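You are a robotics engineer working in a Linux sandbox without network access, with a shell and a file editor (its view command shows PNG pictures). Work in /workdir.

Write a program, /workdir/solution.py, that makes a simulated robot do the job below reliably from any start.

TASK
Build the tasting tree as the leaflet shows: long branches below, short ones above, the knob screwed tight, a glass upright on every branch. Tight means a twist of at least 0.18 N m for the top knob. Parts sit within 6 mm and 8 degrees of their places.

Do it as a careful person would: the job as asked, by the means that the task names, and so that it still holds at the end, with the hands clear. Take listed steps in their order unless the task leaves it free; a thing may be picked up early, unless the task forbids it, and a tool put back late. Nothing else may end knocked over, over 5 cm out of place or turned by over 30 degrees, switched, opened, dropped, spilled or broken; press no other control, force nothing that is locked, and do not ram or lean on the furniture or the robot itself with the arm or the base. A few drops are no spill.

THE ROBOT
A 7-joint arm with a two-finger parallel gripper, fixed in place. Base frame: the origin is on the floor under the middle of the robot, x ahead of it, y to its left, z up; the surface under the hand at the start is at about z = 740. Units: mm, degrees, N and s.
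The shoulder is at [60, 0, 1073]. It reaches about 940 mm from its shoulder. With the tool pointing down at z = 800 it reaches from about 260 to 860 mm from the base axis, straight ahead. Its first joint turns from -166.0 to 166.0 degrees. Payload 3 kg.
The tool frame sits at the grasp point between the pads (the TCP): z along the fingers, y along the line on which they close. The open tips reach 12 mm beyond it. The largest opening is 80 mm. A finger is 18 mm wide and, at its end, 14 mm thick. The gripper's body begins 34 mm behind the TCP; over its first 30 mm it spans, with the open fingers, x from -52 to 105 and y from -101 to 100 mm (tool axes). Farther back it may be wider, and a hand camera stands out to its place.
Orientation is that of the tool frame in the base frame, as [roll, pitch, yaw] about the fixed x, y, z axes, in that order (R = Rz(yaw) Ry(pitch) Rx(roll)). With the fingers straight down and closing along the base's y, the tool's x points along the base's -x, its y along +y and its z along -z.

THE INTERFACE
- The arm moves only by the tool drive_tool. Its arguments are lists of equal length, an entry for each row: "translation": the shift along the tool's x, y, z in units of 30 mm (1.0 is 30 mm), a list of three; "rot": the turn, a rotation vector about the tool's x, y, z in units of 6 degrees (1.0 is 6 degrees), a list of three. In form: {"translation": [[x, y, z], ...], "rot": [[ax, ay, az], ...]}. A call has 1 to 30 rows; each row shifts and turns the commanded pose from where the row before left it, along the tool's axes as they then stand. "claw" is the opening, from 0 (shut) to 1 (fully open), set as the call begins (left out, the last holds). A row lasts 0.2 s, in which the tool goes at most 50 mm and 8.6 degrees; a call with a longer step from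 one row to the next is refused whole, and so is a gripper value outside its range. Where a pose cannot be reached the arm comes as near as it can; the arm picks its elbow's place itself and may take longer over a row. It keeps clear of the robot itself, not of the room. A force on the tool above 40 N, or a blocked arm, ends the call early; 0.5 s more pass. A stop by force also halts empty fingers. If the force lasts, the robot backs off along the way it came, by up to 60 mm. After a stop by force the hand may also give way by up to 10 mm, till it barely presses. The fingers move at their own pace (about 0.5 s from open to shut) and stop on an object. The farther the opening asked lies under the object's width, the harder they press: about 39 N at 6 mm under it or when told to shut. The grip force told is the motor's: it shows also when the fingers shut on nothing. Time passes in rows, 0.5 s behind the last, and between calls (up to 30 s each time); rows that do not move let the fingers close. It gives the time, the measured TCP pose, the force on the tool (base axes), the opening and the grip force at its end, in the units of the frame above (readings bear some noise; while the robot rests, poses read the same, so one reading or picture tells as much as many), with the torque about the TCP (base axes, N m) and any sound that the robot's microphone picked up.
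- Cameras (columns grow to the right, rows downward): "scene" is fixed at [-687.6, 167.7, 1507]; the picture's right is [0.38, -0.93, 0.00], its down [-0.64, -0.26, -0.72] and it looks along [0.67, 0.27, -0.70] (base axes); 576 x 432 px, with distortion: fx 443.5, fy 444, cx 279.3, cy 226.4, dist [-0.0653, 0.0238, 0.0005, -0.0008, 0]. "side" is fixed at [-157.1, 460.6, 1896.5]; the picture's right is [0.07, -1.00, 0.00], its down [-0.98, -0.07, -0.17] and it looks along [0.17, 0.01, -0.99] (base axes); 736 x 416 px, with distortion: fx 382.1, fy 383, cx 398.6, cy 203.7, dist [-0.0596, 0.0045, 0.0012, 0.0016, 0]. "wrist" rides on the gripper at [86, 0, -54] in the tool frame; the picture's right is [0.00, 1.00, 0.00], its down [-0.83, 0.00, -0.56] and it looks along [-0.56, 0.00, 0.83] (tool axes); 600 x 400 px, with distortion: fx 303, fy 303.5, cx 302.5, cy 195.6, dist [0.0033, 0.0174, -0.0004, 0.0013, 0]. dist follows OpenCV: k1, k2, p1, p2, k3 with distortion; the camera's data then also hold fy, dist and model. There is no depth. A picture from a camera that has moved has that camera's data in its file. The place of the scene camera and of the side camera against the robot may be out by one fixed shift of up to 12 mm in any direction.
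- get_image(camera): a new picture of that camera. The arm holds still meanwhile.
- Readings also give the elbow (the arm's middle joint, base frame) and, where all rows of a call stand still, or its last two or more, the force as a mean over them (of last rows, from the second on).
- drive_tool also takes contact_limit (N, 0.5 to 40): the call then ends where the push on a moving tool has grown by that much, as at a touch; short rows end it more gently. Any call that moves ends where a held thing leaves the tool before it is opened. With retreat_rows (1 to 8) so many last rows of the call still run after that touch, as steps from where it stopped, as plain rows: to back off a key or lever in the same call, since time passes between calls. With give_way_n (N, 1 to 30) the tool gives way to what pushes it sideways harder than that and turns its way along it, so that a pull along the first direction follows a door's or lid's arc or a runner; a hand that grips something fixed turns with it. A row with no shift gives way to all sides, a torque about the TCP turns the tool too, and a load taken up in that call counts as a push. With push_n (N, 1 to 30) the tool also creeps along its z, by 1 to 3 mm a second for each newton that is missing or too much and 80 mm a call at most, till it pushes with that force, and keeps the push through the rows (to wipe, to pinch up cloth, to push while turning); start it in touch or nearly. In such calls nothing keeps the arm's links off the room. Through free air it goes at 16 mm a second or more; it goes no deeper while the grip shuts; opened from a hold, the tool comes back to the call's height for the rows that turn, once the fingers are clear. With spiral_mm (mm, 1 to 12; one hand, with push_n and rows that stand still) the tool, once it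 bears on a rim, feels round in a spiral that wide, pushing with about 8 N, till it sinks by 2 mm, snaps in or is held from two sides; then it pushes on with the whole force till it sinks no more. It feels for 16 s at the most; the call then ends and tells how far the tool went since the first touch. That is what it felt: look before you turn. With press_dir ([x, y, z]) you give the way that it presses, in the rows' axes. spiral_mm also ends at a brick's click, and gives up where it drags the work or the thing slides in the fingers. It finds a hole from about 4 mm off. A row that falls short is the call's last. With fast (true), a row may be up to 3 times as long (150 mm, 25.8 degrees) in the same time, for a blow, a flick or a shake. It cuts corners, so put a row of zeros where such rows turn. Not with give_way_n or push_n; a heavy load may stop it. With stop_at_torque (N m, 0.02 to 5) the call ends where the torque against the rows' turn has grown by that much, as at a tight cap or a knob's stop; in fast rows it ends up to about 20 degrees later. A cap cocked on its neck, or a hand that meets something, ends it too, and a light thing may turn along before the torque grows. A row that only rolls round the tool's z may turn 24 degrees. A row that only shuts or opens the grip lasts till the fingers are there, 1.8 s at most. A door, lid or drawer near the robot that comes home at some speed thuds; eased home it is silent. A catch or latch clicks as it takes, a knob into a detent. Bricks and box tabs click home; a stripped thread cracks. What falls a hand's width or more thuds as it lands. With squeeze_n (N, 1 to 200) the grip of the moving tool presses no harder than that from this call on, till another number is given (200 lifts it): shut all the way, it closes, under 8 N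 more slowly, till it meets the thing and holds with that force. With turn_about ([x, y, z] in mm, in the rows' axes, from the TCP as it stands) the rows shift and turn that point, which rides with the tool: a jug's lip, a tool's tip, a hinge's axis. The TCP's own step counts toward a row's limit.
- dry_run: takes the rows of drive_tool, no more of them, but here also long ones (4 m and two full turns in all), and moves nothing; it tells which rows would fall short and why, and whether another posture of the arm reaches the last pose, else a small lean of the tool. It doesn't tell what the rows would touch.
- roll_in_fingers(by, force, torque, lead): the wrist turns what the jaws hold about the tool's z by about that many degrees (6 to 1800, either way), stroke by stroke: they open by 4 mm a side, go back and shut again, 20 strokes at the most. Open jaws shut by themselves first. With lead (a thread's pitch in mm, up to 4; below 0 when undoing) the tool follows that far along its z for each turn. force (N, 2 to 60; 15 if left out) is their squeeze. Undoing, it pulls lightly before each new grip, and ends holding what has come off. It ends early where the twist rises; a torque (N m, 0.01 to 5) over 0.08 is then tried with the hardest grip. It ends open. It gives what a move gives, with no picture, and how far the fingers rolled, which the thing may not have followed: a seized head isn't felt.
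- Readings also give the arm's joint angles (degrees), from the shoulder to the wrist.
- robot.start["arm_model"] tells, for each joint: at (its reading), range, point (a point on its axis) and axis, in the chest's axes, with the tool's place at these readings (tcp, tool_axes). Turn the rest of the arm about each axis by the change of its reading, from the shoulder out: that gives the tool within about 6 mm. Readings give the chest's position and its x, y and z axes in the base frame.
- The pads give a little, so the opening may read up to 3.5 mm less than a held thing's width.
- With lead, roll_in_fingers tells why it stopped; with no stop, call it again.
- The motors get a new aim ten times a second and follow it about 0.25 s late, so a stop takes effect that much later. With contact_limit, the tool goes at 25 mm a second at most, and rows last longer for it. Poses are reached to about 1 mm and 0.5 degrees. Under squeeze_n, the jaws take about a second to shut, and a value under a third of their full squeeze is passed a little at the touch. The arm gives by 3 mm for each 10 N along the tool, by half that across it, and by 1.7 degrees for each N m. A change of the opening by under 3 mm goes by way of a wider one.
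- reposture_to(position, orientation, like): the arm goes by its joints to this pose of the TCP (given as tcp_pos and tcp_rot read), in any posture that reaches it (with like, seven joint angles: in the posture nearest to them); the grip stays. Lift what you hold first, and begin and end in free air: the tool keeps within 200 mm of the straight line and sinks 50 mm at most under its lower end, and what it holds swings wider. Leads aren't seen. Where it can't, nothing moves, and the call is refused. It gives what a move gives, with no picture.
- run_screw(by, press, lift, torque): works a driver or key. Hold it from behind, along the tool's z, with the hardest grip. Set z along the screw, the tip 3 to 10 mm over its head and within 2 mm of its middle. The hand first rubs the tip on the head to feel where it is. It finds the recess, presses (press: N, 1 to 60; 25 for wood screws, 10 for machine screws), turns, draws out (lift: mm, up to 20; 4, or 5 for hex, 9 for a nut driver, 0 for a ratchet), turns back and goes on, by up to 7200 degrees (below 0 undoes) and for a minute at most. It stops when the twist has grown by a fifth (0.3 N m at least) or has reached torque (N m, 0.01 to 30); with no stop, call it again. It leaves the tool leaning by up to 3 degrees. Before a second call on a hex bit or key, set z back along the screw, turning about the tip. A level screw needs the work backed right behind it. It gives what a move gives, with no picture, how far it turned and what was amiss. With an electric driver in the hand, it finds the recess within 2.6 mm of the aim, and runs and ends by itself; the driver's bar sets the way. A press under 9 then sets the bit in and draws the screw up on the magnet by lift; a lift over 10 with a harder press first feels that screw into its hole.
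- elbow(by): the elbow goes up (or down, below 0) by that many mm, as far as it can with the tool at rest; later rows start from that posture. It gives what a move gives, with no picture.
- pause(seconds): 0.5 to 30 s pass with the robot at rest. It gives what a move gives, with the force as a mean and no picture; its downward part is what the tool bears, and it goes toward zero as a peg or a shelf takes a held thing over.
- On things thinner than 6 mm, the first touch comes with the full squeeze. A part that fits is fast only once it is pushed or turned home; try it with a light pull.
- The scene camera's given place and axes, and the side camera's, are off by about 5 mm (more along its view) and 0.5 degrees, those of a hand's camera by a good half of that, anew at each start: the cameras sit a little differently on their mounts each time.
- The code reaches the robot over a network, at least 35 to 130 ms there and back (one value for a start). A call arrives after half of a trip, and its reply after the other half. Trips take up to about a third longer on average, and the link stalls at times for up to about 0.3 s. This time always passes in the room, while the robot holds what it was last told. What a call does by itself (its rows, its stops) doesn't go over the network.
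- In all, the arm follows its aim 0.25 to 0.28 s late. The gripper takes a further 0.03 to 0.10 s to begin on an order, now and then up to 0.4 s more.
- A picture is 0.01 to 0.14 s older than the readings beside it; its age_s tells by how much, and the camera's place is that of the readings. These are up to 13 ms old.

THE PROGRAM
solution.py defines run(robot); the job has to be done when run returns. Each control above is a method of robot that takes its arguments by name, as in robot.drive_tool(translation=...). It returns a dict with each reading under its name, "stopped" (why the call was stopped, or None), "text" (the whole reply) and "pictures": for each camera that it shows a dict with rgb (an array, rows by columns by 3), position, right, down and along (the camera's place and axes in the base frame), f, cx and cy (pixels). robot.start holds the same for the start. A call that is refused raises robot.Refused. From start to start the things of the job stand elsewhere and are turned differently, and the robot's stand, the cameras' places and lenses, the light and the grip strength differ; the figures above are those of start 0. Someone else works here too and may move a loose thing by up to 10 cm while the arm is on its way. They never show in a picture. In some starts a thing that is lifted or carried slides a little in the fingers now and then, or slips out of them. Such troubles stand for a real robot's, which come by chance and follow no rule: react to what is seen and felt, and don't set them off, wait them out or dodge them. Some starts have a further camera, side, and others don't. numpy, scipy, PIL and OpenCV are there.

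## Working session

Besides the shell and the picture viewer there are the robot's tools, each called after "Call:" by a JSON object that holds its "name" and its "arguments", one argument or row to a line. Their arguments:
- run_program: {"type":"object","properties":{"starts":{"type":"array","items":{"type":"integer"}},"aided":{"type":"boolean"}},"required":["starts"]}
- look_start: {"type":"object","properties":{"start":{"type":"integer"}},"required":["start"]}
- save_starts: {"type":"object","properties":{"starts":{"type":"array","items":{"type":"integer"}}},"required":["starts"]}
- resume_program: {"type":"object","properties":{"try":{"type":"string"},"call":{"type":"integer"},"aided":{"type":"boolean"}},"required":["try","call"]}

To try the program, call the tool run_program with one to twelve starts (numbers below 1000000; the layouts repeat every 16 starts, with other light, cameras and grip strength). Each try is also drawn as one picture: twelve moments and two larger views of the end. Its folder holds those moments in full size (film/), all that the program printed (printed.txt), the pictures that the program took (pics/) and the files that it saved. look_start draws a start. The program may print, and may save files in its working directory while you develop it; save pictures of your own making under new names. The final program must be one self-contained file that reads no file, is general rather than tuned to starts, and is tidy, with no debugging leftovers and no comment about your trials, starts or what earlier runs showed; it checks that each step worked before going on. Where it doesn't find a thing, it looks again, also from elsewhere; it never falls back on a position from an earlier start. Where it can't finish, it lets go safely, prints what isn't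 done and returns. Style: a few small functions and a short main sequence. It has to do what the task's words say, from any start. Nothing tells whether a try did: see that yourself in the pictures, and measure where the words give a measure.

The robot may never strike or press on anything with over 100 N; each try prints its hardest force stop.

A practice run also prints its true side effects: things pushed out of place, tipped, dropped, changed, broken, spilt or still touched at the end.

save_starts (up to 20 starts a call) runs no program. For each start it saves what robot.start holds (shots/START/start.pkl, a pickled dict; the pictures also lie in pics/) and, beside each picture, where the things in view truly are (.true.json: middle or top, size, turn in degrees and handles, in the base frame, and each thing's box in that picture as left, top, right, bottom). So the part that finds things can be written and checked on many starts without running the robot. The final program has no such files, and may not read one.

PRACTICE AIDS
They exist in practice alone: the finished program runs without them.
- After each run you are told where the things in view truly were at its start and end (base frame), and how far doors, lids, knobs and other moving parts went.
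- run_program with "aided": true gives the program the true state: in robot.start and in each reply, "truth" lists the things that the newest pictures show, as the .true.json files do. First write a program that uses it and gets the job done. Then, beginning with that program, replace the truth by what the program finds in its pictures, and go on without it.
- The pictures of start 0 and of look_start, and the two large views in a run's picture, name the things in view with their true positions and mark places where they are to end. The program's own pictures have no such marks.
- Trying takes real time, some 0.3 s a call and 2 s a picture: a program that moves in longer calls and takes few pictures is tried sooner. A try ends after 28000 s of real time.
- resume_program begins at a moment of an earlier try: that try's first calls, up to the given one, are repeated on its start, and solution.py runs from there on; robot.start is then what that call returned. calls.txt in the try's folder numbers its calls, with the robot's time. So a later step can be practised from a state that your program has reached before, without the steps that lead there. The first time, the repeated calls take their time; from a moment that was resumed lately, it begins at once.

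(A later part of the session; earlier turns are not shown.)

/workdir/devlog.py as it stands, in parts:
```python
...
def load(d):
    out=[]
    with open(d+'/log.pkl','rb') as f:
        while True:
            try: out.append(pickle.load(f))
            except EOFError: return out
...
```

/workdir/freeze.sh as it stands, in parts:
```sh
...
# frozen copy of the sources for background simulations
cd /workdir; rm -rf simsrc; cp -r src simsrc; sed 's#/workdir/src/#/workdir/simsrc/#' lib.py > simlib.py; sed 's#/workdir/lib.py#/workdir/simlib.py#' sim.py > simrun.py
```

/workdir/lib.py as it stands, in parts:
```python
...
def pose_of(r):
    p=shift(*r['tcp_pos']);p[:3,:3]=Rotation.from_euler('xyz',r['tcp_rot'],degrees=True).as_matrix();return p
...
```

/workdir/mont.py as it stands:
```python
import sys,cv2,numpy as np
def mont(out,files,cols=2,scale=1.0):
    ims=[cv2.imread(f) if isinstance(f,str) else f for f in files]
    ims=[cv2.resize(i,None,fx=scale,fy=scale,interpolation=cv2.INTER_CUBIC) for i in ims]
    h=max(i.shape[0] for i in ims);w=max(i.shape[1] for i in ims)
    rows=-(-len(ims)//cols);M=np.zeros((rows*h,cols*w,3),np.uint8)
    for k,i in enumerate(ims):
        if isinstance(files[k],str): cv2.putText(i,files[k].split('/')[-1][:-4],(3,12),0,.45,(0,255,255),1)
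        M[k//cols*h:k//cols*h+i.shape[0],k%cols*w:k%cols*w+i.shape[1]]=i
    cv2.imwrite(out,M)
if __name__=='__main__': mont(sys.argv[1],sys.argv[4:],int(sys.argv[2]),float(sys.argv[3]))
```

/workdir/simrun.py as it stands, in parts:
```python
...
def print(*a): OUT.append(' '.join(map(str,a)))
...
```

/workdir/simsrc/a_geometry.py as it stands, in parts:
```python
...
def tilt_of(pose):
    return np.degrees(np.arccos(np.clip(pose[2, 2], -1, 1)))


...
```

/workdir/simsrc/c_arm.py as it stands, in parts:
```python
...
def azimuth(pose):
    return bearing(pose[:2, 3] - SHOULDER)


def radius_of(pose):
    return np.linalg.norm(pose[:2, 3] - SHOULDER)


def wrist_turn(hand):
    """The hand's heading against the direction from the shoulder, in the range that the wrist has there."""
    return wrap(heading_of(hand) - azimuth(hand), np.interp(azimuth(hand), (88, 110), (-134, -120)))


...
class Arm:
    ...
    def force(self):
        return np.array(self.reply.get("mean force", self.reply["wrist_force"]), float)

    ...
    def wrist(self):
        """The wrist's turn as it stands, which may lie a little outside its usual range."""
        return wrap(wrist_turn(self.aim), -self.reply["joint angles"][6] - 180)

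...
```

Call:
{"name": "run_program", "arguments": {
  "starts": [21,23,25,36]
}}

```text
start 21: the program ran to its end; ended at 486 s after 271 calls; force stops 0; side effects: none; picture: runs/027_start21/film.png
truly, at the start (base frame, mm): tree foot middle [151.0, 635.0, 827.0], turned 87.0 degrees; trunk sleeve middle [173.0, 743.0, 775.0], turned 0.0 degrees; upper hub middle [409.0, 723.0, 752.0], turned 12.0 degrees; long branch middle [-201.0, 478.0, 755.0], turned -174.0 degrees; tasting glass middle [275.0, 540.0, 774.0], turned 1.0 degrees; long branch middle [-167.0, 563.0, 755.0], turned 170.0 degrees; tasting glass middle [281.0, 706.0, 774.0], turned -117.0 degrees; long branch middle [-192.0, 657.0, 755.0], turned -170.0 degrees; tasting glass middle [491.0, 498.0, 774.0], turned -6.0 degrees; long branch middle [51.0, 476.0, 755.0], turned -83.0 degrees; tasting glass middle [366.0, 531.0, 774.0], turned 69.0 degrees; short branch middle [-34.0, 624.0, 755.0], turned 45.0 degrees; tasting glass middle [378.0, 453.0, 774.0], turned -100.0 degrees; short branch middle [87.0, 774.0, 755.0], turned 10.0 degrees; tasting glass middle [463.0, 609.0, 774.0], turned -86.0 degrees; short branch middle [160.0, 469.0, 755.0], turned -136.0 degrees
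truly, at the end (base frame, mm): tree foot middle [151.0, 635.0, 827.0], turned 87.0 degrees; trunk sleeve middle [-60.0, 482.0, 775.0], turned 15.0 degrees; upper hub middle [409.0, 723.0, 752.0], turned 12.0 degrees; long branch middle [-201.0, 478.0, 755.0], turned -174.0 degrees; tasting glass middle [275.0, 540.0, 774.0], turned 1.0 degrees; long branch middle [-167.0, 563.0, 755.0], turned 170.0 degrees; tasting glass middle [281.0, 706.0, 774.0], turned -117.0 degrees; long branch middle [-192.0, 657.0, 755.0], turned -170.0 degrees; tasting glass middle [491.0, 498.0, 774.0], turned -6.0 degrees; long branch middle [51.0, 476.0, 755.0], turned -83.0 degrees; tasting glass middle [366.0, 531.0, 774.0], turned 69.0 degrees; short branch middle [-34.0, 624.0, 755.0], turned 45.0 degrees; tasting glass middle [378.0, 453.0, 774.0], turned -100.0 degrees; short branch middle [87.0, 774.0, 755.0], turned 10.0 degrees; tasting glass middle [463.0, 609.0, 774.0], turned -86.0 degrees; short branch middle [621.0, 478.0, 755.0], turned -49.0 degrees
0.71/1565
  refit long branch #1 [-0.49 -0.8   0.31 -0.04 -0.39 -4.51] -0.00/880
  refit long branch #2 [ 3.49 -2.52  0.11 -0.06 -0.19 -0.64] 0.06/789
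  refit long branch #3 [-0.19  2.44  0.13  0.06 -0.29  4.52] -0.02/862
  refit long branch #4 [ 0.21 -2.95  0.42  0.02 -0.02  3.47] 0.02/849
['k', 's', 's', 'l', 's', 'l', 's', 'l', 'h', 'l', 'g', 'g', 'g', 'g', 'g', 'g', 'g', 's', 'g']
Moving a sleeve to a free spot.
  refit sleeve #5 [ 0.22 -0.84  0.    0.    0.    0.  ] 0.58/105
shut t 54.8 F [ 0.01 -0.03  0.1 ] w 23.3 [-0.26 -0.05  0.45  0.    0.2  -0.1 ]  
set down t 70.2 F [-0.2  0.6  0.3] w 23.3 [ 0.33  0.72 -0.1   0.1  -0.2   0.  ] row 7: the force on the tool changed by 
  refit sleeve #6 [ 1.2  -0.46  0.    0.    0.   -0.  ] 0.63/105
Moving a short branch to a free spot.
  refit short branch #7 [-0.02 -0.91  0.    0.    0.   -0.47] 0.72/209
shut t 91.0 F [-0.01 -0.12  0.33] w 7.3 [-0.22 -0.   -0.15 -0.08 -0.   -0.14]  
set down t 105.5 F [0.3 0.4 1.1] w 7.3 [-0.24  0.17  5.    0.18 -0.   -0.2 ] row 4: the force on the tool changed by 
  refit short branch #8 [-1.79 -0.88  0.    0.    0.    0.73] 0.75/211
CK p0 call 45 t 109.8 real 152
  refit long branch #9 [-0.32  0.36  0.    0.    0.    0.27] 0.76/228
Setback: the hand met something on its way to the long branch.
  refit foot #10 [-0.01 -1.14  0.    0.    0.   -0.17] 0.71/1762
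  refit long branch #11 [-3.11  3.44  0.33  0.05 -0.37  5.58] 0.04/509
  refit long branch #12 [-2.26 -3.21  1.31 -0.01 -1.26 -3.99] -0.10/612
  refit long branch #13 [-0.83  0.64 -0.   -0.09 -0.58 -4.99] 0.08/920
  refit long branch #14 [ 1.15 -3.44 -0.56  0.05 -0.38  4.41] -0.10/720
  fallen hub #15 [ -6.26  -1.52 -49.69 -17.49  10.69  60.87] 0.58/726
  fallen long branch #16 [ -3.83  89.98 -67.73 -15.81 -14.52 -82.5 ] 0.45/618
  fallen long branch #17 [-43.19  98.73 -59.11 -16.74 -13.5  -76.62] 0.40/707
  fallen long branch #18 [-39.7   45.36 -53.93 -17.61 -13.21 -73.96] 0.43/642
  fallen knob #19 [  0.06  -7.55 -28.03 -16.18  16.27  88.62] 0.39/394
  fallen short branch #20 [-41.86 -35.94 -48.06 -18.36 -20.74 107.4 ] 0.35/915
['s', 'l', 'l', 's', 's', 'g', 's', 'h', 'l', 'l']
CK p0 call 173 t 387.1 real 1185
Setback: found no long branch that can be brought to the tree.
Setback: the foot was not found.
Setback: the foot was not found.
Not done: 4 x long branch not in place; 1 x sleeve not in place; 1 x hub not in place; 1 x knob not in place; 4 x short branch not in place; 8 x glass not in place; the knob is not tight.

start 23: the program ran to its end; ended at 1154 s after 438 calls; force stops 0; side effects: none; picture: runs/027_start23/film.png
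truly, at the start (base frame, mm): tree foot middle [256.0, 616.0, 827.0], turned -103.0 degrees; trunk sleeve middle [87.0, 495.0, 775.0], turned 23.0 degrees; upper hub middle [111.0, 420.0, 752.0], turned 103.0 degrees; long branch middle [-127.0, 416.0, 755.0], turned -73.0 degrees; tasting glass middle [374.0, 460.0, 774.0], turned -171.0 degrees; long branch middle [-120.0, 550.0, 755.0], turned -9.0 degrees; tasting glass middle [394.0, 568.0, 774.0], turned -13.0 degrees; long branch middle [-233.0, 725.0, 755.0], turned -174.0 degrees; tasting glass middle [628.0, 521.0, 774.0], turned 30.0 degrees; long branch middle [-196.0, 631.0, 755.0], turned -171.0 degrees; tasting glass middle [514.0, 727.0, 774.0], turned 98.0 degrees; short branch middle [6.0, 361.0, 755.0], turned 37.0 degrees; tasting glass middle [479.0, 367.0, 774.0], turned -124.0 degrees; short branch middle [-9.0, 452.0, 755.0], turned 177.0 degrees; tasting glass middle [510.0, 540.0, 774.0], turned -154.0 degrees; short branch middle [80.0, 605.0, 755.0], turned -112.0 degrees
truly, at the end (base frame, mm): tree foot middle [256.0, 616.0, 827.0], turned -103.0 degrees; trunk sleeve middle [256.0, 616.0, 844.0], turned 10.0 degrees; upper hub middle [257.0, 616.0, 891.0], turned 123.0 degrees; long branch middle [328.0, 600.0, 804.0], turned -13.0 degrees; tasting glass middle [232.0, 513.0, 826.0], turned 161.0 degrees; long branch middle [273.0, 688.0, 804.0], turned 77.0 degrees; tasting glass middle [215.0, 680.0, 921.0], turned 6.0 degrees; long branch middle [185.0, 633.0, 804.0], turned 167.0 degrees; tasting glass middle [321.0, 656.0, 921.0], turned 33.0 degrees; long branch middle [240.0, 545.0, 804.0], turned -103.0 degrees; tasting glass middle [298.0, 551.0, 921.0], turned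 -19.0 degrees; short branch middle [225.0, 666.0, 899.0], turned 123.0 degrees; tasting glass middle [279.0, 719.0, 826.0], turned 43.0 degrees; short branch middle [306.0, 648.0, 899.0], turned 33.0 degrees; tasting glass middle [154.0, 640.0, 826.0], turned -106.0 degrees; short branch middle [288.0, 566.0, 899.0], turned -57.0 degrees
   0.    0.  ] 0.79/128
shut t 1035.5 F [ 0.09 -0.1   0.05] w 50.6 [ 0.92  0.01 -0.64  0.1   0.1  -0.2 ]  
  inhand glass #96 [ 0.89 -0.39 -0.3  -0.29  0.32 -0.  ] 0.62/105
  refit foot #97 [-0.22  0.86  0.    0.    0.   -0.22] 0.66/956
  inhand glass #98 [-0.6   1.18  0.71  0.58 -0.21  0.  ] 0.68/101
  tree under the hand 0.67/895
pushed t 1054.6 F [0.7 0.3 1.3] w 50.6 [-0.63  0.08  1.95 -0.04 -0.21 -0.02] row 11: the force on the tool changed b 
  refit glass #99 [ 0.69  0.14  1.    0.02  0.68 -0.  ] 0.60/100
CK p17 call 395 t 1058.9 real 1389
  refit glass #100 [-0.28 -1.78  0.    0.    0.    0.  ] 0.79/128
shut t 1074.7 F [ 0.   -0.1   0.03] w 50.8 [-0.32  0.14  0.06 -0.    0.    0.3 ]  
  inhand glass #101 [ 1.16  0.31 -0.19 -0.12  0.1   0.  ] 0.62/109
  refit foot #102 [-0.03  0.68  0.    0.    0.    0.04] 0.65/1448
  inhand glass #103 [-0.7  -0.26  0.4  -0.08  0.05  0.  ] 0.71/106
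  tree under the hand 0.52/1002
pushed t 1093.6 F [ 0.9  0.1 -0.2] w 50.8 [ 0.56 -1.    2.13 -0.07 -0.19 -0.4 ] row 12: the force on the tool changed b 
  refit glass #104 [ 1.54 -0.65  0.32  0.07  0.21  0.  ] 0.65/100
CK p18 call 412 t 1098.0 real 1445
  refit glass #105 [-0.06 -1.52  0.    0.    0.    0.  ] 0.79/129
shut t 1113.7 F [0.14 0.   0.15] w 51.0 [-0.52  0.76 -0.14 -0.2  -0.1   0.1 ]  
  inhand glass #106 [ 0.65  0.13  0.63  0.05 -0.29 -0.  ] 0.63/105
  refit foot #107 [ 0.37 -0.08  0.    0.    0.    0.03] 0.57/1389
  inhand glass #108 [-0.69 -0.06  0.09  0.02  0.25  0.  ] 0.73/105
  tree under the hand 0.55/1012
pushed t 1132.6 F [0.1 0.  0.2] w 51.0 [-0.59  0.71  3.07  0.23 -0.11 -0.05] row 10: the force on the tool changed b 
pushed t 1134.0 F [-0.1  0.2  1.2] w 51.0 [-0.59  1.11  2.87  0.23 -0.11 -0.05] row 5: the force on the tool changed by 
  refit glass #109 [ 1.29 -2.1   1.34 -0.14  0.07  0.  ] 0.72/100
  refit foot #110 [-0.25 -0.01  0.    0.    0.   -0.07] 0.59/7851
  refit glass #111 [ 1.02  1.1  -0.45  0.05  0.83  0.  ] 0.75/229
  refit glass #112 [ 0.02  0.34 -1.25  0.    1.36 -0.  ] 0.70/250
  refit glass #113 [ 1.01 -0.51 -0.79  0.01  0.19  0.  ] 0.76/191
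  refit glass #114 [ 1.29 -0.05 -1.12  0.08  0.47  0.  ] 0.79/248
  refit glass #115 [-0.37 -0.85  1.66  0.24  1.25 -0.  ] 0.76/376
  refit glass #116 [-0.23  0.44  1.29 -0.14  1.06 -0.  ] 0.72/325
  refit glass #117 [ 0.08 -0.44  2.36  0.11  0.72  0.  ] 0.77/372
  refit glass #118 [ 0.64 -0.06 -0.49 -0.08  1.4  -0.  ] 0.77/315
The tree is built, with the knob tight and a glass on every branch.

start 25: the program ran to its end; ended at 1264 s after 493 calls; force stops 0; side effects: none; picture: runs/027_start25/film.png
truly, at the start (base frame, mm): tree foot middle [241.0, 567.0, 827.0], turned 72.0 degrees; trunk sleeve middle [83.0, 346.0, 775.0], turned -79.0 degrees; upper hub middle [62.0, 615.0, 752.0], turned 78.0 degrees; long branch middle [-230.0, 314.0, 755.0], turned 26.0 degrees; tasting glass middle [442.0, 371.0, 774.0], turned 0.0 degrees; long branch middle [-118.0, 401.0, 755.0], turned 84.0 degrees; tasting glass middle [376.0, 290.0, 774.0], turned 138.0 degrees; long branch middle [-247.0, 471.0, 755.0], turned 29.0 degrees; tasting glass middle [518.0, 379.0, 774.0], turned -10.0 degrees; long branch middle [-199.0, 594.0, 755.0], turned -82.0 degrees; tasting glass middle [615.0, 589.0, 774.0], turned 105.0 degrees; short branch middle [238.0, 360.0, 755.0], turned -49.0 degrees; tasting glass middle [484.0, 632.0, 774.0], turned -8.0 degrees; short branch middle [-15.0, 332.0, 755.0], turned 115.0 degrees; tasting glass middle [421.0, 489.0, 774.0], turned -66.0 degrees; short branch middle [-71.0, 712.0, 755.0], turned 8.0 degrees
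truly, at the end (base frame, mm): tree foot middle [241.0, 567.0, 827.0], turned 72.0 degrees; trunk sleeve middle [242.0, 567.0, 844.0], turned -96.0 degrees; upper hub middle [241.0, 567.0, 891.0], turned 118.0 degrees; long branch middle [171.0, 590.0, 804.0], turned 162.0 degrees; tasting glass middle [274.0, 668.0, 826.0], turned -153.0 degrees; long branch middle [311.0, 544.0, 804.0], turned -18.0 degrees; tasting glass middle [207.0, 634.0, 921.0], turned 166.0 degrees; long branch middle [264.0, 637.0, 804.0], turned 72.0 degrees; tasting glass middle [174.0, 531.0, 921.0], turned 47.0 degrees; long branch middle [218.0, 497.0, 804.0], turned -108.0 degrees; tasting glass middle [309.0, 602.0, 921.0], turned 117.0 degrees; short branch middle [269.0, 515.0, 899.0], turned -63.0 degrees; tasting glass middle [343.0, 535.0, 826.0], turned 34.0 degrees; short branch middle [294.0, 594.0, 899.0], turned 28.0 degrees; tasting glass middle [140.0, 599.0, 826.0], turned 67.0 degrees; short branch middle [214.0, 619.0, 899.0], turned 118.0 degrees
hanged b 
  refit glass #98 [1.41 0.58 1.39 0.14 0.36 0.  ] 0.76/100
CK p16 call 434 t 1133.1 real 1520
  refit glass #99 [0.25 0.1  0.   0.   0.   0.  ] 0.80/128
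shut t 1150.1 F [-0.15 -0.23 -0.04] w 50.9 [ 0.6   0.55 -0.24 -0.2   0.2   0.  ]  
  inhand glass #100 [ 0.35 -0.04  0.32  0.14 -0.25 -0.  ] 0.69/98
  refit foot #101 [0.27 1.56 0.   0.   0.   0.12] 0.64/890
  inhand glass #102 [ 0.47  0.22 -0.35  0.59 -0.13 -0.01] 0.74/100
  tree under the hand 0.58/798
pushed t 1168.4 F [0.  0.9 0.4] w 50.9 [ 0.21  0.41  1.63 -0.08  0.07  0.13] row 10: the force on the tool changed b 
  refit glass #103 [ 0.66 -0.69  1.3   0.07  0.48 -0.  ] 0.67/100
CK p17 call 451 t 1172.6 real 1588
  refit glass #104 [-0.64 -0.86  0.    0.    0.    0.  ] 0.80/128
shut t 1188.4 F [-0.39 -0.07  1.64] w 50.0 [ 0.2   1.27 -0.24  0.1  -0.3   0.  ]  
  inhand glass #105 [ 0.51 -0.28 -0.05  0.17 -0.31  0.  ] 0.67/100
  refit foot #106 [0.04 0.63 0.   0.   0.   0.15] 0.63/1360
  inhand glass #107 [-0.49 -0.52  0.28 -0.22  0.18 -0.  ] 0.75/100
  tree under the hand 0.56/933
pushed t 1206.7 F [0.4 0.7 0.5] w 50.0 [ 0.11  0.64  2.17 -0.25  0.13  0.01] row 12: the force on the tool changed b 
  refit glass #108 [ 0.49 -0.28  0.81 -0.01  0.42  0.  ] 0.69/100
CK p18 call 468 t 1210.9 real 1646
  refit glass #109 [-0.57 -1.78  0.    0.    0.    0.  ] 0.78/129
shut t 1225.3 F [ 0.07 -0.14  0.21] w 51.1 [ 0.83 -0.85 -0.44  0.07 -0.1   0.19]  
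  inhand glass #110 [ 0.31 -0.68  0.45 -0.13 -0.69 -0.05] 0.72/114
  refit foot #111 [ 1.54 -0.7   0.    0.    0.    0.17] 0.65/411
  inhand glass #112 [-0.71 -0.05 -0.13 -0.07  0.16 -0.02] 0.67/114
  tree under the hand 0.55/674
pushed t 1242.6 F [0.3 0.2 0.5] w 51.1 [ 0.79 -0.2   1.56 -0.12  0.05 -0.07] row 12: the force on the tool changed b 
  refit glass #113 [ 1.24  1.07 -0.05  0.11  1.17  0.  ] 0.67/100
  refit foot #114 [0.06 0.1  0.   0.   0.   0.1 ] 0.60/7827
  refit glass #115 [-0.01  1.12 -0.08  0.12  1.02  0.  ] 0.78/230
  refit glass #116 [ 1.06 -0.25  0.85 -0.09  1.03  0.  ] 0.69/241
  refit glass #117 [ 1.15  0.28 -0.91 -0.09  1.28  0.  ] 0.74/189
  refit glass #118 [ 0.64 -0.73 -0.69  0.    0.45  0.  ] 0.81/242
  refit glass #119 [-0.45 -0.35  1.49  0.07  1.49 -0.  ] 0.73/346
  refit glass #120 [-0.96 -0.45  2.56 -0.18  0.91  0.  ] 0.68/343
  refit glass #121 [-0.12  0.97  1.99  0.02  0.82  0.  ] 0.77/372
  refit glass #122 [ 0.58  0.61  1.37 -0.11  1.13  0.  ] 0.77/324
The tree is built, with the knob tight and a glass on every branch.

start 36: the program ran to its end; ended at 335 s after 139 calls; force stops 0; side effects: none; picture: runs/027_start36/film.png
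truly, at the start (base frame, mm): tree foot middle [191.0, 512.0, 827.0], turned -179.0 degrees; trunk sleeve middle [55.0, 425.0, 775.0], turned -85.0 degrees; upper hub middle [331.0, 389.0, 752.0], turned 179.0 degrees; long branch middle [-260.0, 417.0, 755.0], turned 13.0 degrees; tasting glass middle [383.0, 564.0, 774.0], turned 139.0 degrees; long branch middle [-274.0, 512.0, 755.0], turned 172.0 degrees; tasting glass middle [514.0, 552.0, 774.0], turned -35.0 degrees; long branch middle [-355.0, 664.0, 755.0], turned 112.0 degrees; tasting glass middle [554.0, 738.0, 774.0], turned -82.0 degrees; long branch middle [-253.0, 668.0, 755.0], turned -74.0 degrees; tasting glass middle [-13.0, 735.0, 774.0], turned 10.0 degrees; short branch middle [-71.0, 411.0, 755.0], turned 171.0 degrees; tasting glass middle [462.0, 686.0, 774.0], turned -101.0 degrees; short branch middle [-20.0, 562.0, 755.0], turned -94.0 degrees; tasting glass middle [410.0, 463.0, 774.0], turned 158.0 degrees; short branch middle [-120.0, 507.0, 755.0], turned 156.0 degrees
truly, at the end (base frame, mm): tree foot middle [191.0, 512.0, 827.0], turned -179.0 degrees; trunk sleeve middle [55.0, 425.0, 775.0], turned -85.0 degrees; upper hub middle [331.0, 389.0, 752.0], turned 179.0 degrees; long branch middle [265.0, 513.0, 805.0], turned 1.0 degrees; tasting glass middle [383.0, 564.0, 774.0], turned 139.0 degrees; long branch middle [193.0, 438.0, 805.0], turned -89.0 degrees; tasting glass middle [514.0, 552.0, 774.0], turned -35.0 degrees; long branch middle [-355.0, 664.0, 755.0], turned 112.0 degrees; tasting glass middle [554.0, 738.0, 774.0], turned -82.0 degrees; long branch middle [-322.0, 685.0, 755.0], turned -71.0 degrees; tasting glass middle [-13.0, 735.0, 774.0], turned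 10.0 degrees; short branch middle [-71.0, 411.0, 755.0], turned 171.0 degrees; tasting glass middle [462.0, 686.0, 774.0], turned -101.0 degrees; short branch middle [-20.0, 562.0, 755.0], turned -94.0 degrees; tasting glass middle [410.0, 463.0, 774.0], turned 158.0 degrees; short branch middle [-120.0, 507.0, 755.0], turned 156.0 degrees
6 t 132.4 real 179
  refit long branch #16 [-2.81 -1.18  0.    0.    0.    1.19] 0.85/246
shut t 159.0 F [-0.06  0.06  0.18] w 7.8 [ 0.33 -0.07 -1.37 -0.03  0.2  -0.15]  
  inhand long branch #17 [ 0.1  -0.02  0.54 -0.08  0.3   0.15] 0.66/194
  refit foot #18 [-0.66  0.17  0.    0.    0.    0.01] 0.76/431
  inhand long branch #19 [-0.17 -0.71  0.38  0.27  0.02  0.62] 0.68/195
  tree under the hand 0.70/232
pushed t 178.8 F [0.2 0.2 0.3] w 7.8 [-0.06 -0.28 19.06  0.14  0.47 -0.32] row 6: the force on the tool changed by 
pushed t 180.1 F [-0.8  1.1  0. ] w 7.8 [-0.06 -0.68 18.26  0.06  0.17 -0.23] row 4: the force on the tool changed by 
spiral t 199.8 F [0.03 0.2  2.33] w 7.5 [ 0.04 -3.08  0.56  0.41 -0.44  2.43]  {'the tool went since the first touch': [0.2, -2.5, -1.0]}
  refit long branch #20 [-0.71 -0.94  0.8  -0.02  1.72 -0.29] 0.74/239
CK p2 call 76 t 204.6 real 270
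Setback: found no long branch that can be brought to the tree.
  refit foot #21 [-0.79  0.47  0.    0.    0.    0.03] 0.73/2497
  refit foot #22 [ 1.06 -0.36  0.    0.    0.    0.03] 0.75/3275
  refit long branch #23 [ 3.15 -2.98  0.24  0.02 -0.26  3.99] -0.01/862
  refit long branch #24 [-0.11 -0.36  0.11  0.03  0.35 -4.02] -0.02/878
['k', 's', 'h', 's', 's', 'l', 'g', 'g', 'g', 'g', 'g', 's', 'g', 'g', 'g', 's', 'l']
CK p2 call 96 t 239.4 real 331
Setback: found no long branch that can be brought to the tree.
  refit foot #25 [-1.29  0.75  0.    0.    0.   -0.03] 0.74/2493
  refit foot #26 [ 1.01 -0.76  0.    0.    0.    0.06] 0.74/3269
  refit long branch #27 [ 3.54 -3.44  0.15  0.04 -0.38  4.26] -0.01/862
  refit long branch #28 [-0.15  0.4   0.3  -0.04  0.58  4.12] -0.02/886
['k', 's', 's', 's', 'h', 'g', 'g', 'g', 's', 'g', 'g', 'g', 'g', 'g', 'l', 's', 'l']
CK p2 call 115 t 280.1 real 404
Setback: found no long branch that can be brought to the tree.
  refit foot #29 [-0.68  0.49  0.    0.    0.   -0.17] 0.73/2504
  refit foot #30 [ 0.69 -0.44  0.    0.    0.    0.15] 0.75/3273
  refit long branch #31 [ 3.23 -2.88  0.05  0.01 -0.32  3.91] -0.01/863
  refit long branch #32 [-0.04  0.22  0.46 -0.02  0.41  4.04] -0.02/883
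['s', 'k', 's', 'h', 's', 'l', 'g', 'g', 'g', 'g', 'g', 's', 'g', 'g', 'g', 's', 'l']
CK p2 call 134 t 320.8 real 456
Setback: found no long branch that can be brought to the tree.
Not done: 2 x long branch not in place; 1 x sleeve not in place; 1 x hub not in place; 1 x knob not in place; 4 x short branch not in place; 8 x glass not in place; the knob is not tight.
```

```bash
cd /workdir; cat v/sim1.txt | cut -c1-330; grep -n -i "twist\|torque\|roll\|Setback" runs/027_start23/printed.txt runs/027_start25/printed.txt | cut -c1-420; sed -n 44,60p runs/027_start21/calls.txt
```

```text
0 1 moved foot by 76 ok 19 foot r 506 parks 2 [] t 695 cpu 148 {'hand': (3.0, 7, ['lower']), 'spare': (31.8, 18, ['look_at_tree']), 'wrist': (18.3, 3, ['release']), 'held': (19.1, 11, ['look_at_tree'])} h l10 l10 l10 l10 s h k12 s10 s10 s10 s48 s10 g20 g24 g20 g24 g g g g 
1 1 moved foot by 58 ok 19 foot r 515 parks 2 [] t 725 cpu 126 {'hand': (3.0, 7, ['lower']), 'spare': (22.5, 16, ['look_at_tree']), 'wrist': (3.6, 0, ['look_at_tree']), 'held': (9.4, 7, ['look_at_tree'])} s10 s10 l10 l10 l10 l10 s h k s10 s10 s10 s g20 g20 g24 g24 g g30 g g20 
2 1 moved foot by 81 ok 19 foot r 634 parks 3 [] t 752 cpu 156 {'hand': (3.0, 7, ['lower']), 'spare': (6.1, 0, ['pick']), 'wrist': (1.4, 8, ['pick']), 'held': (18.2, 5, ['look_at_tree'])} s s12 l10 l10 l10 l36 l10 s h20 k12 s s10 s10 s10 g20 g20 g24 g10 g g48 g g 
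3 1 moved foot by 53 ok 19 foot r 666 parks 2 [] t 707 cpu 144 {'hand': (2.6, 14, ['release']), 'spare': (2.7, 14, ['pick']), 'wrist': (4.4, 3, ['look_at_tree']), 'held': (7.2, 4, ['look_at_tree'])} s l10 l10 l10 l l10 s10 h k48 s10 s10 s10 s10 g20 g20 g24 g g20 g g g20 
4 1 moved foot by 63 ok 19 foot r 583 parks 3 [] t 737 cpu 125 {'hand': (3.0, 8, ['lower']), 'spare': (6.7, 17, ['pick']), 'wrist': (5.4, 0, ['look_at_tree']), 'held': (25.0, 4, ['lower'])} g g l10 l10 l10 l s h k s10 s10 s10 g s10 g10 g20 g20 g24 g g g48 g 
5 1 moved foot by 64 ok 19 foot r 635 parks 4 [] t 771 cpu 111 {'hand': (3.0, 9, ['release']), 'spare': (7.8, 10, ['set_down']), 'wrist': (20.7, 3, ['look_at_tree']), 'held': (8.3, 10, ['set_down'])} s s l10 l10 l10 l l10 s h12 k s s s s12 s10 g20 g24 g20 g10 g g g30 g 
6 1 moved foot by 42 ok 19 foot r 505 parks 4 [] t 753 cpu 116 {'hand': (3.0, 9, ['release']), 'spare': (18.4, 15, ['look_at_tree']), 'wrist': (3.3, 0, ['look_at_tree']), 'held': (17.3, 6, ['look_at_tree'])} s g g l10 l10 l10 l10 s h k12 s10 s10 s s20 s10 g20 g20 g24 g24 g g g g 
7 1 moved foot by 54 ok 19 foot r 608 parks 3 [] t 731 cpu 126 {'hand': (3.0, 7, ['lower']), 'spare': (2.8, 15, ['look_at_tree']), 'wrist': (17.8, 10, ['release']), 'held': (8.9, 11, ['pick'])} s20 g l10 l10 l10 l10 s h k s10 s10 s10 s36 s10 g20 g20 g24 g10 g20 g g g 
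8 1 moved foot by 47 ok 19 foot r 580 parks 3 ["way hit 0 z766 w0 None ['foot']", "way hit 0 z766 w0 None ['foot']", "way hit 0 z766 w0 None ['foot']"] t 724 cpu 129 {'hand': (-2.0, 0, ['pick']), 'spare': (1.5, 0, ['pick']), 'wrist': (24.6, 10, ['look_at_tree']), 'held': (7.6, 0, ['lower'])} s s24 l10 l10 l10 l10 s h12 k s10 s10
9 1 moved foot by 90 ok 19 foot r 550 parks 3 ["way hit 0 z766 w0 None ['foot']", "way hit 0 z766 w0 None ['foot']", "way hit 0 z766 w0 None ['foot']"] t 729 cpu 120 {'hand': (-1.7, 0, ['pick']), 'spare': (14.9, 0, ['pick']), 'wrist': (1.5, 10, ['release']), 'held': (13.3, 0, ['pick'])} s48 h12 l10 l10 l10 l10 s h k12 s10 s10 s1
10 1 moved foot by 71 FAIL found no long branch that can be brought to the tree 3 foot r 620 parks 9 ["way hit 3 z769 w8 long branch ['sleeve']", "way hit 3 z756 w8 long branch ['leaflet', 'foot']", "way hit 3 z756 w28.0 long branch ['leaflet', 'foot']"] t 379 cpu 65 {'hand': (-0.4, 3, ['pick']), 'spare': (22.1, 0, ['pick']), 'w
11 1 moved foot by 50 ok 19 foot r 577 parks 2 [] t 716 cpu 95 {'hand': (3.0, 7, ['lower']), 'spare': (-0.5, 0, ['pick']), 'wrist': (2.3, 11, ['pick']), 'held': (25.0, 6, ['lower'])} s s12 l10 l10 l10 l10 s h k s10 s10 s10 s10 g20 g20 g24 g24 g20 g g g20 
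12 1 moved foot by 45 ok 19 foot r 558 parks 1 [] t 678 cpu 112 {'hand': (3.0, 9, ['lower']), 'spare': (11.0, 2, ['look_at_tree']), 'wrist': (10.0, 10, ['lower']), 'held': (11.5, 11, ['look_at_tree'])} h12 l10 l10 l l10 s h k20 s10 s10 s10 s10 g24 g20 g20 g20 g g g g 
13 1 moved foot by 49 FAIL found no short branch that can be brought to the tree 10 foot r 659 parks 4 [] t 461 cpu 61 {'hand': (3.0, 7, ['lower']), 'spare': (19.2, 0, ['pick']), 'wrist': (26.8, 2, ['pick']), 'held': (19.2, 0, ['pick'])} s12 g g l10 l10 l10 g l10 s h10 k10 s10 s10 s10 
14 1 moved foot by 49 ok 19 foot r 485 parks 3 [] t 735 cpu 93 {'hand': (3.0, 9, ['release']), 'spare': (24.5, 17, ['look_at_tree']), 'wrist': (2.3, 2, ['look_at_tree']), 'held': (10.9, 6, ['look_at_tree'])} s h l10 l10 l10 l10 s h k24 s10 s10 s s48 s10 g20 g20 g20 g24 g g g20 g 
runs/027_start23/printed.txt:66:Setback: the hub is not where it was.
runs/027_start23/printed.txt:91:roll t 465.9 F [-0.66 -0.7   4.41] w 26.1 [   0.26    0.14  191.76 -109.44  142.78    0.32]  
runs/027_start23/printed.txt:92:roll end t 529.1 F [ 0.04 -0.11 -0.1 ] w 42.1 [   0.16   -0.56  188.86  -71.38 -165.11   -0.76]  {'fingers rolled': 1020.0, 'strokes': 7}
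runs/027_start23/printed.txt:93:roll t 529.1 F [ 0.04 -0.11 -0.1 ] w 42.1 [   0.16   -0.56  188.86  -71.38 -165.11   -0.76]  {'fingers rolled': 1020.0, 'strokes': 7}
runs/027_start23/printed.txt:94:roll end t 592.1 F [ 0.05 -0.22  0.25] w 42.1 [  0.56  -0.36 186.56  73.76 163.89  -0.19]  {'fingers rolled': 900.0, 'strokes': 6}
runs/027_start23/printed.txt:95:roll t 592.1 F [ 0.05 -0.22  0.25] w 42.1 [  0.56  -0.36 186.56  73.76 163.89  -0.19]  {'fingers rolled': 900.0, 'strokes': 6}
runs/027_start23/printed.txt:96:roll end t 626.1 F [-0.04  0.02 -0.03] w 42.1 [   0.46    0.04  186.16 -141.15  111.4     0.37] t the wrist rose to the torque asked fo {'fingers rolled': 184.0, 'strokes': 4}
runs/027_start23/printed.txt:97:  torque [0.01, 0.06, -0.02]
runs/027_start23/printed.txt:98:  twist [0.16, 0.0, -0.05] stopped in row 3: the torque grew by the amount asked; the commanded pose is now the measured one [ 0.   0.   0.   0.  -0.   0.5] .0]
runs/027_start23/printed.txt:101:stopped in row 3: the torque grew by the amount asked; the commanded pose is now the measured one
runs/027_start23/printed.txt:102:rolled t 630.7 F [-0.28 -0.08  0.23] w 43.5 [   0.46    0.04  186.16 -140.86  111.77    0.37]  
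runs/027_start25/printed.txt:89:roll t 398.8 F [4.91 0.56 3.4 ] w 27.0 [   0.37    0.47  192.86  109.45 -142.88    0.22]  
runs/027_start25/printed.txt:90:roll end t 464.6 F [ 0.12  0.03 -0.12] w 42.1 [ -0.13  -0.33 190.56 177.76  26.57   0.38]  {'fingers rolled': 778.0, 'strokes': 5}
runs/027_start25/printed.txt:91:roll t 464.6 F [ 0.12  0.03 -0.12] w 42.1 [ -0.13  -0.33 190.56 177.76  26.57   0.38]  {'fingers rolled': 778.0, 'strokes': 5}
runs/027_start25/printed.txt:92:roll end t 534.5 F [ 0.2  -0.01  0.03] w 42.1 [  -0.13   -0.53  187.46 -179.84   -4.09   -0.78]  {'fingers rolled': 914.0, 'strokes': 6}
runs/027_start25/printed.txt:93:roll t 534.5 F [ 0.2  -0.01  0.03] w 42.1 [  -0.13   -0.53  187.46 -179.84   -4.09   -0.78]  {'fingers rolled': 914.0, 'strokes': 6}
runs/027_start25/printed.txt:94:roll end t 584.2 F [0.04 0.02 0.01] w 41.8 [  -0.13   -0.53  186.46 -177.18   31.39   -0.34] t the wrist rose to the torque asked fo {'fingers rolled': 404.0, 'strokes': 6}
runs/027_start25/printed.txt:95:  torque [0.05, 0.01, -0.06]
runs/027_start25/printed.txt:96:  twist [-0.02, -0.01, 0.0] stopped in row 4: the torque grew by the amount asked; the commanded pose is now the measured one [-0.06 -0.08 -0.1  -0.1   0.    0.6 ] 0]
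runs/027_start25/printed.txt:99:stopped in row 4: the torque grew by the amount asked; the commanded pose is now the measured one
runs/027_start25/printed.txt:100:rolled t 588.9 F [ 0.19 -0.09 -0.03] w 43.8 [ -0.13  -0.43 186.46 177.04 -32.32   0.31]  
runs/027_start25/printed.txt:149:Setback: found no short branch that can be brought to the tree.
44 109.8 s drive_tool
45 109.9 s get_image
46 113.0 s dry_run
47 113.0 s dry_run
48 117.3 s drive_tool
49 121.7 s drive_tool
50 121.8 s get_image
51 124.3 s drive_tool
52 125.9 s drive_tool
53 128.0 s drive_tool
54 131.5 s drive_tool
55 132.4 s drive_tool
56 132.4 s get_image
57 133.4 s drive_tool
58 134.2 s drive_tool
59 134.3 s get_image
60 135.2 s drive_tool
```

View /workdir/runs/027_start21/film.png

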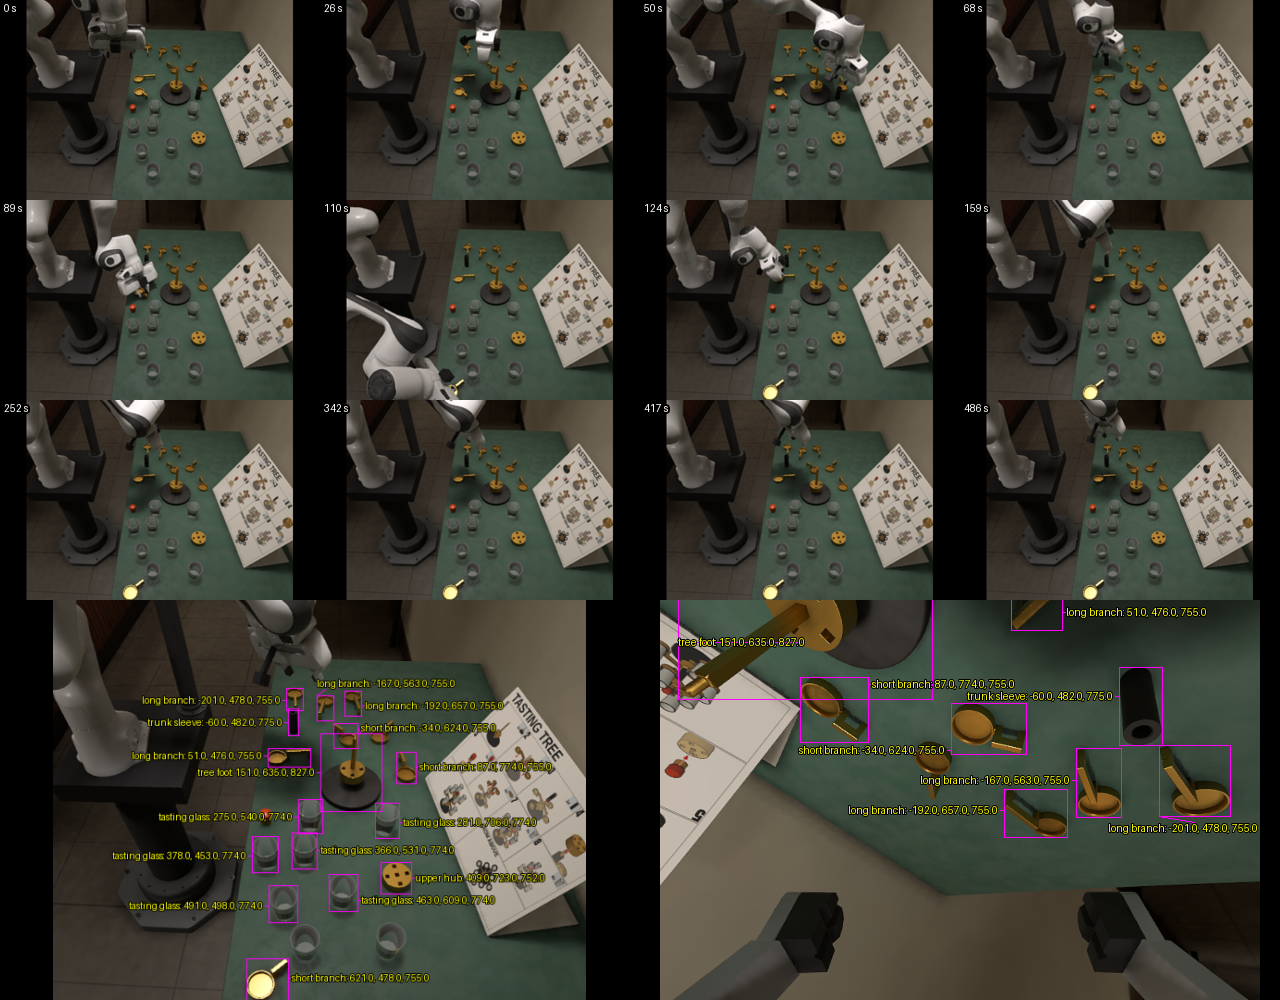

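```bash
cd /workdir && cat > jl.py <<'P'
"joint log: jl.py dir a b"
exec(open('/workdir/lib.py').read())
import sys
L=devlog.load(sys.argv[1]);a,b=int(sys.argv[2]),int(sys.argv[3]);aim=None
for i,(n,k,r) in enumerate(L):
    if not a<=i<=b: continue
    if n=='get_image': print(i,'img');continue
    if n=='dry_run': print(i,'dry',len(k['rot']),r['text'][:330].replace('\n',' | ') if isinstance(r,dict) else r);continue
    if not isinstance(r,dict): print(i,n,r);continue
    p=pose_of(r)
    print(i,n[:5],len(k.get('rot',[])),'t',r['clock'],'az %.0f r %.0f z %.0f turn %.0f tilt %.0f'%(azimuth(p),radius_of(p),p[2,3],wrist_turn(p),180-tilt_of(p)),np.round(r['joint angles']).astype(int),r['wrist_force'],(r['stopped'] or '')[:70],{x:y for x,y in r.items() if 'short' in x or 'limit' in x} or '')
P
python jl.py runs/027_start21 1 100 | cut -c1-330
```

```text
1 drive 3 t 1.3 az 70 r 430 z 1019 turn -70 tilt 0 [ 69 -16   0 145   0  52  70] [-0.3, 0.3, 0.1]  
2 drive 1 t 2.0 az 70 r 430 z 1030 turn -70 tilt 0 [ 69 -17   0 144   0  53  70] [-0.9, 0.7, -0.2]  
3 drive 12 t 5.5 az 60 r 495 z 1185 turn -0 tilt 17 [ 69   0  -9 100   0  98   0] [-0.3, 0.4, -0.6]  
4 img
5 drive 8 t 8.0 az 85 r 495 z 1184 turn -0 tilt 17 [ 80  -1   6 100   0  97   0] [-0.2, -0.6, 0.8]  
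6 img
7 drive 8 t 10.4 az 110 r 494 z 1185 turn 0 tilt 17 [ 90  -1  20 100   0  98   0] [-0.2, 0.2, -0.3]  
8 img
9 drive 23 t 17.7 az 81 r 695 z 962 turn 171 tilt 0 [  69   33   15   90   -9   59 -166] [0.1, -0.2, 0.1]  
10 img
11 drive 15 t 21.5 az 83 r 643 z 971 turn 88 tilt 25 [ 95  24  -6 101 -26  60 -69] [0.2, 0.4, 0.2]  
12 img
13 drive 16 t 25.6 az 82 r 588 z 963 turn 0 tilt 0 [ 93  14 -12 117   4  50  -3] [-0.3, -0.1, 0.6]  
14 img
15 drive 15 t 29.4 az 80 r 646 z 971 turn -79 tilt 25 [ 87  28 -16  95  33  70  56] [-0.2, -0.3, -0.1]  
16 img
17 dry 6 every row is in reach
18 dry 8 every row is in reach
19 drive 28 t 49.5 az 81 r 749 z 865 turn 54 tilt 0 [ 82  50  -1  73   1  57 -54] [-0.3, 0.2, 0.1]  
20 img
21 drive 13 t 53.0 az 81 r 750 z 806 turn 54 tilt 0 [ 82  56  -1  72   0  52 -54] [0.0, 0.8, -0.2]  
22 drive 5 t 54.8 az 81 r 750 z 806 turn 54 tilt 0 [ 82  56  -1  72   1  52 -54] [-0.7, 0.1, 0.1]  
23 drive 4 t 56.1 az 81 r 751 z 825 turn 54 tilt 0 [ 82  54  -1  72   0  54 -54] [0.1, 0.0, -0.4]  
24 drive 18 t 60.4 az 92 r 630 z 1004 turn 50 tilt 0 [ 88  18   4 105  -2  58 -49] [-0.2, -0.7, -0.1]  
25 drive 17 t 64.4 az 104 r 495 z 891 turn 46 tilt 0 [ 97   8   6 138  -2  33 -45] [0.1, -1.1, -0.8]  
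26 drive 16 t 68.2 az 104 r 495 z 814 turn 46 tilt 0 [ 97  20   6 138  -5  23 -42] [0.2, -0.5, -0.5]  
27 drive 11 t 70.2 az 104 r 496 z 806 turn 46 tilt 0 [ 97  21   6 138  -6  22 -42] [-0.2, 0.6, 0.3] stopped in row 7: the force on the tool changed by as much as was aske 
28 drive 4 t 71.8 az 104 r 496 z 806 turn 46 tilt 0 [ 97  21   6 138  -6  22 -42] [-0.4, 0.1, 0.4]  
29 drive 11 t 74.6 az 104 r 495 z 865 turn 46 tilt 0 [ 95  12   8 139  -4  30 -44] [0.2, -0.3, -1.0]  
30 img
31 dry 5 every row is in reach
32 dry 9 every row is in reach
33 drive 16 t 80.9 az 90 r 478 z 956 turn -0 tilt 17 [ 82  -7   8 152   2  18  -2] [0.1, -0.6, 0.1]  
34 drive 16 t 85.4 az 79 r 467 z 819 turn -35 tilt 30 [-38 -34 122 154 -21 -15  72] [0.0, 0.5, -0.2]  
35 img
36 drive 14 t 89.2 az 77 r 492 z 767 turn -34 tilt 30 [-51 -44 132 146 -21 -20  74] [1.0, 0.7, 0.0]  
37 drive 5 t 91.0 az 77 r 492 z 767 turn -34 tilt 30 [-51 -44 132 146 -21 -20  74] [0.2, 0.7, 0.5]  
38 drive 4 t 92.4 az 77 r 492 z 787 turn -34 tilt 30 [-49 -40 130 147 -22 -17  73] [-1.1, 0.0, -0.6]  
39 drive 17 t 96.5 az 60 r 608 z 967 turn 24 tilt 30 [-14  37  71 128 -54  20   9] [-1.3, -1.2, -0.8]  
40 drive 16 t 100.3 az 41 r 737 z 853 turn 89 tilt 30 [ -7  80  71  73 -44  66 -78] [0.2, -0.1, -0.6]  
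41 drive 16 t 104.1 az 41 r 737 z 775 turn 89 tilt 30 [ -4  86  66  70 -45  61 -82] [0.0, -1.1, -0.1]  
42 drive 11 t 105.5 az 41 r 738 z 772 turn 89 tilt 30 [ -3  86  66  69 -45  61 -82] [0.3, 0.4, 1.1] stopped in row 4: the force on the tool changed by as much as was aske 
43 drive 4 t 107.1 az 41 r 738 z 772 turn 89 tilt 30 [ -3  86  66  69 -45  61 -82] [-0.1, -0.1, -0.5]  
44 drive 11 t 109.8 az 39 r 738 z 824 turn 92 tilt 30 [ -7  81  68  71 -43  65 -83] [-0.3, 0.8, -0.8]  
45 img
46 dry 6 every row is in reach
47 dry 7 every row is in reach
48 drive 18 t 117.3 az 65 r 596 z 954 turn 48 tilt 30 [-15  52  78 126 -49  32 -24] [0.0, 0.5, 0.0]  
49 drive 18 t 121.7 az 91 r 454 z 819 turn 6 tilt 30 [-67 -25 150 157 -31 -33  23] [0.4, 0.0, 0.0]  
50 img
51 drive 15 t 124.3 az 91 r 466 z 793 turn 5 tilt 30 [-78 -29 163 153 -22 -33  15] [0.1, 0.2, -0.7]  
52 drive 3 t 125.9 az 91 r 466 z 793 turn 5 tilt 30 [-78 -29 163 153 -22 -33  15] [1.1, 0.5, 0.2]  
53 drive 9 t 128.0 az 91 r 467 z 914 turn 6 tilt 30 [-88  -4 165 153 -65 -12  48] [-0.3, -0.1, 0.2]  
54 drive 15 t 131.5 az 93 r 468 z 974 turn 5 tilt 26 [ -19  -19   95  131 -125  -32  120] [-0.4, -0.9, -0.8]  
55 drive 9 t 132.4 az 93 r 468 z 974 turn 5 tilt 26 [ -19  -19   95  131 -125  -32  120] [-0.7, 0.3, 0.1]  
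56 img
57 drive 9 t 133.4 az 93 r 468 z 974 turn 5 tilt 26 [ -19  -19   95  131 -125  -32  120] [0.0, -0.4, 0.1]  
58 drive 9 t 134.2 az 92 r 468 z 975 turn 5 tilt 26 [ -19  -19   95  131 -125  -32  120] [0.2, -0.5, 0.4]  
59 img
60 drive 11 t 135.2 az 92 r 468 z 975 turn 5 tilt 26 [ -19  -19   95  131 -125  -33  119] [-0.2, -0.3, 0.2]  
61 drive 11 t 136.1 az 92 r 468 z 976 turn 6 tilt 26 [ -19  -19   95  131 -125  -33  119] [0.2, 0.4, 0.3]  
62 img
63 drive 24 t 141.4 az 91 r 482 z 974 turn 17 tilt 25 [ -49  -13  126  124 -137  -33  118] [-0.1, 0.4, -0.6]  
64 drive 23 t 142.5 az 91 r 488 z 972 turn 22 tilt 25 [ -69  -12  147  121 -143  -33  118] [0.4, -0.3, 0.2]  
65 img
66 drive 14 t 143.5 az 91 r 489 z 971 turn 22 tilt 25 [ -69  -12  147  121 -142  -33  117] [0.0, -0.1, 0.6]  
67 drive 14 t 144.4 az 91 r 490 z 970 turn 23 tilt 24 [ -73  -12  152  120 -145  -33  120] [0.6, 1.0, -0.4]  
68 img
69 drive 9 t 145.3 az 90 r 491 z 968 turn 23 tilt 24 [ -73  -13  151  120 -145  -33  120] [-0.5, -0.1, 0.5]  
70 drive 9 t 146.2 az 90 r 493 z 967 turn 22 tilt 24 [ -72  -13  150  120 -144  -33  120] [-0.6, 0.2, -0.1]  
71 img
72 drive 20 t 147.3 az 90 r 494 z 965 turn 20 tilt 24 [ -65  -14  143  120 -142  -32  120] [-0.6, 0.1, 0.7]  
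73 drive 19 t 148.4 az 90 r 496 z 963 turn 19 tilt 24 [ -61  -15  138  120 -140  -32  120] [-0.1, 0.0, -0.8]  
74 img
75 drive 14 t 158.8 az 90 r 497 z 963 turn 19 tilt 24 [ -60  -15  137  120 -140  -32  120] [0.4, 0.3, 0.4]  
76 drive 14 t 159.6 az 90 r 496 z 964 turn 19 tilt 24 [ -60  -15  138  120 -140  -33  119] [-0.7, -0.5, 0.1]  
77 img
78 drive 12 t 160.7 az 90 r 496 z 965 turn 19 tilt 24 [ -60  -15  137  120 -140  -33  119] [-0.1, -0.5, -0.1]  
79 drive 12 t 161.7 az 90 r 497 z 965 turn 20 tilt 24 [ -60  -15  137  120 -140  -33  119] [-0.9, -0.7, 0.7]  
80 img
81 drive 12 t 162.8 az 90 r 497 z 965 turn 20 tilt 24 [ -60  -15  137  120 -140  -33  119] [-0.6, -0.3, 0.7]  
82 drive 12 t 163.6 az 90 r 497 z 966 turn 20 tilt 24 [ -60  -15  137  120 -140  -33  118] [-0.3, 1.2, 0.2]  
83 img
84 drive 24 t 176.8 az 90 r 500 z 966 turn 23 tilt 24 [ -70  -15  147  118 -143  -33  118] [0.8, 0.2, 0.3]  
85 drive 24 t 177.8 az 90 r 504 z 966 turn 25 tilt 24 [ -76  -14  154  118 -145  -32  118] [0.4, 0.5, -0.4]  
86 img
87 drive 15 t 178.9 az 90 r 505 z 964 turn 25 tilt 24 [ -76  -15  154  117 -145  -33  117] [-0.4, -0.8, 0.1]  
88 drive 15 t 179.7 az 90 r 507 z 964 turn 26 tilt 24 [ -76  -15  154  117 -145  -33  116] [0.3, 0.1, -0.1]  
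89 img
90 drive 8 t 180.7 az 90 r 509 z 964 turn 26 tilt 24 [ -76  -16  154  116 -144  -33  116] [0.4, 0.7, -0.5]  
91 drive 8 t 181.5 az 90 r 511 z 964 turn 25 tilt 24 [ -75  -16  154  116 -146  -33  118] [-0.7, -0.1, -0.1]  
92 img
93 drive 19 t 182.5 az 90 r 512 z 964 turn 24 tilt 24 [ -74  -16  153  116 -146  -33  120] [0.2, -0.1, 0.3]  
94 drive 19 t 183.4 az 90 r 514 z 963 turn 23 tilt 24 [ -73  -16  151  116 -145  -33  120] [0.6, 0.2, -0.1]  
95 img
96 drive 23 t 214.4 az 90 r 516 z 963 turn 26 tilt 24 [ -74  -17  152  115 -144  -33  117] [-0.9, -0.5, 0.1]  
97 drive 23 t 215.5 az 90 r 519 z 964 turn 28 tilt 24 [ -82  -16  161  114 -147  -33  118] [-0.1, -0.1, 0.4]  
98 img
99 drive 14 t 216.5 az 90 r 520 z 962 turn 28 tilt 24 [ -82  -17  161  114 -148  -33  118] [-0.3, 0.0, -0.8]  
100 drive 14 t 217.3 az 90 r 520 z 963 turn 28 tilt 24 [ -82  -17  161  114 -148  -33  118] [0.6, 0.5, 0.0]  
```

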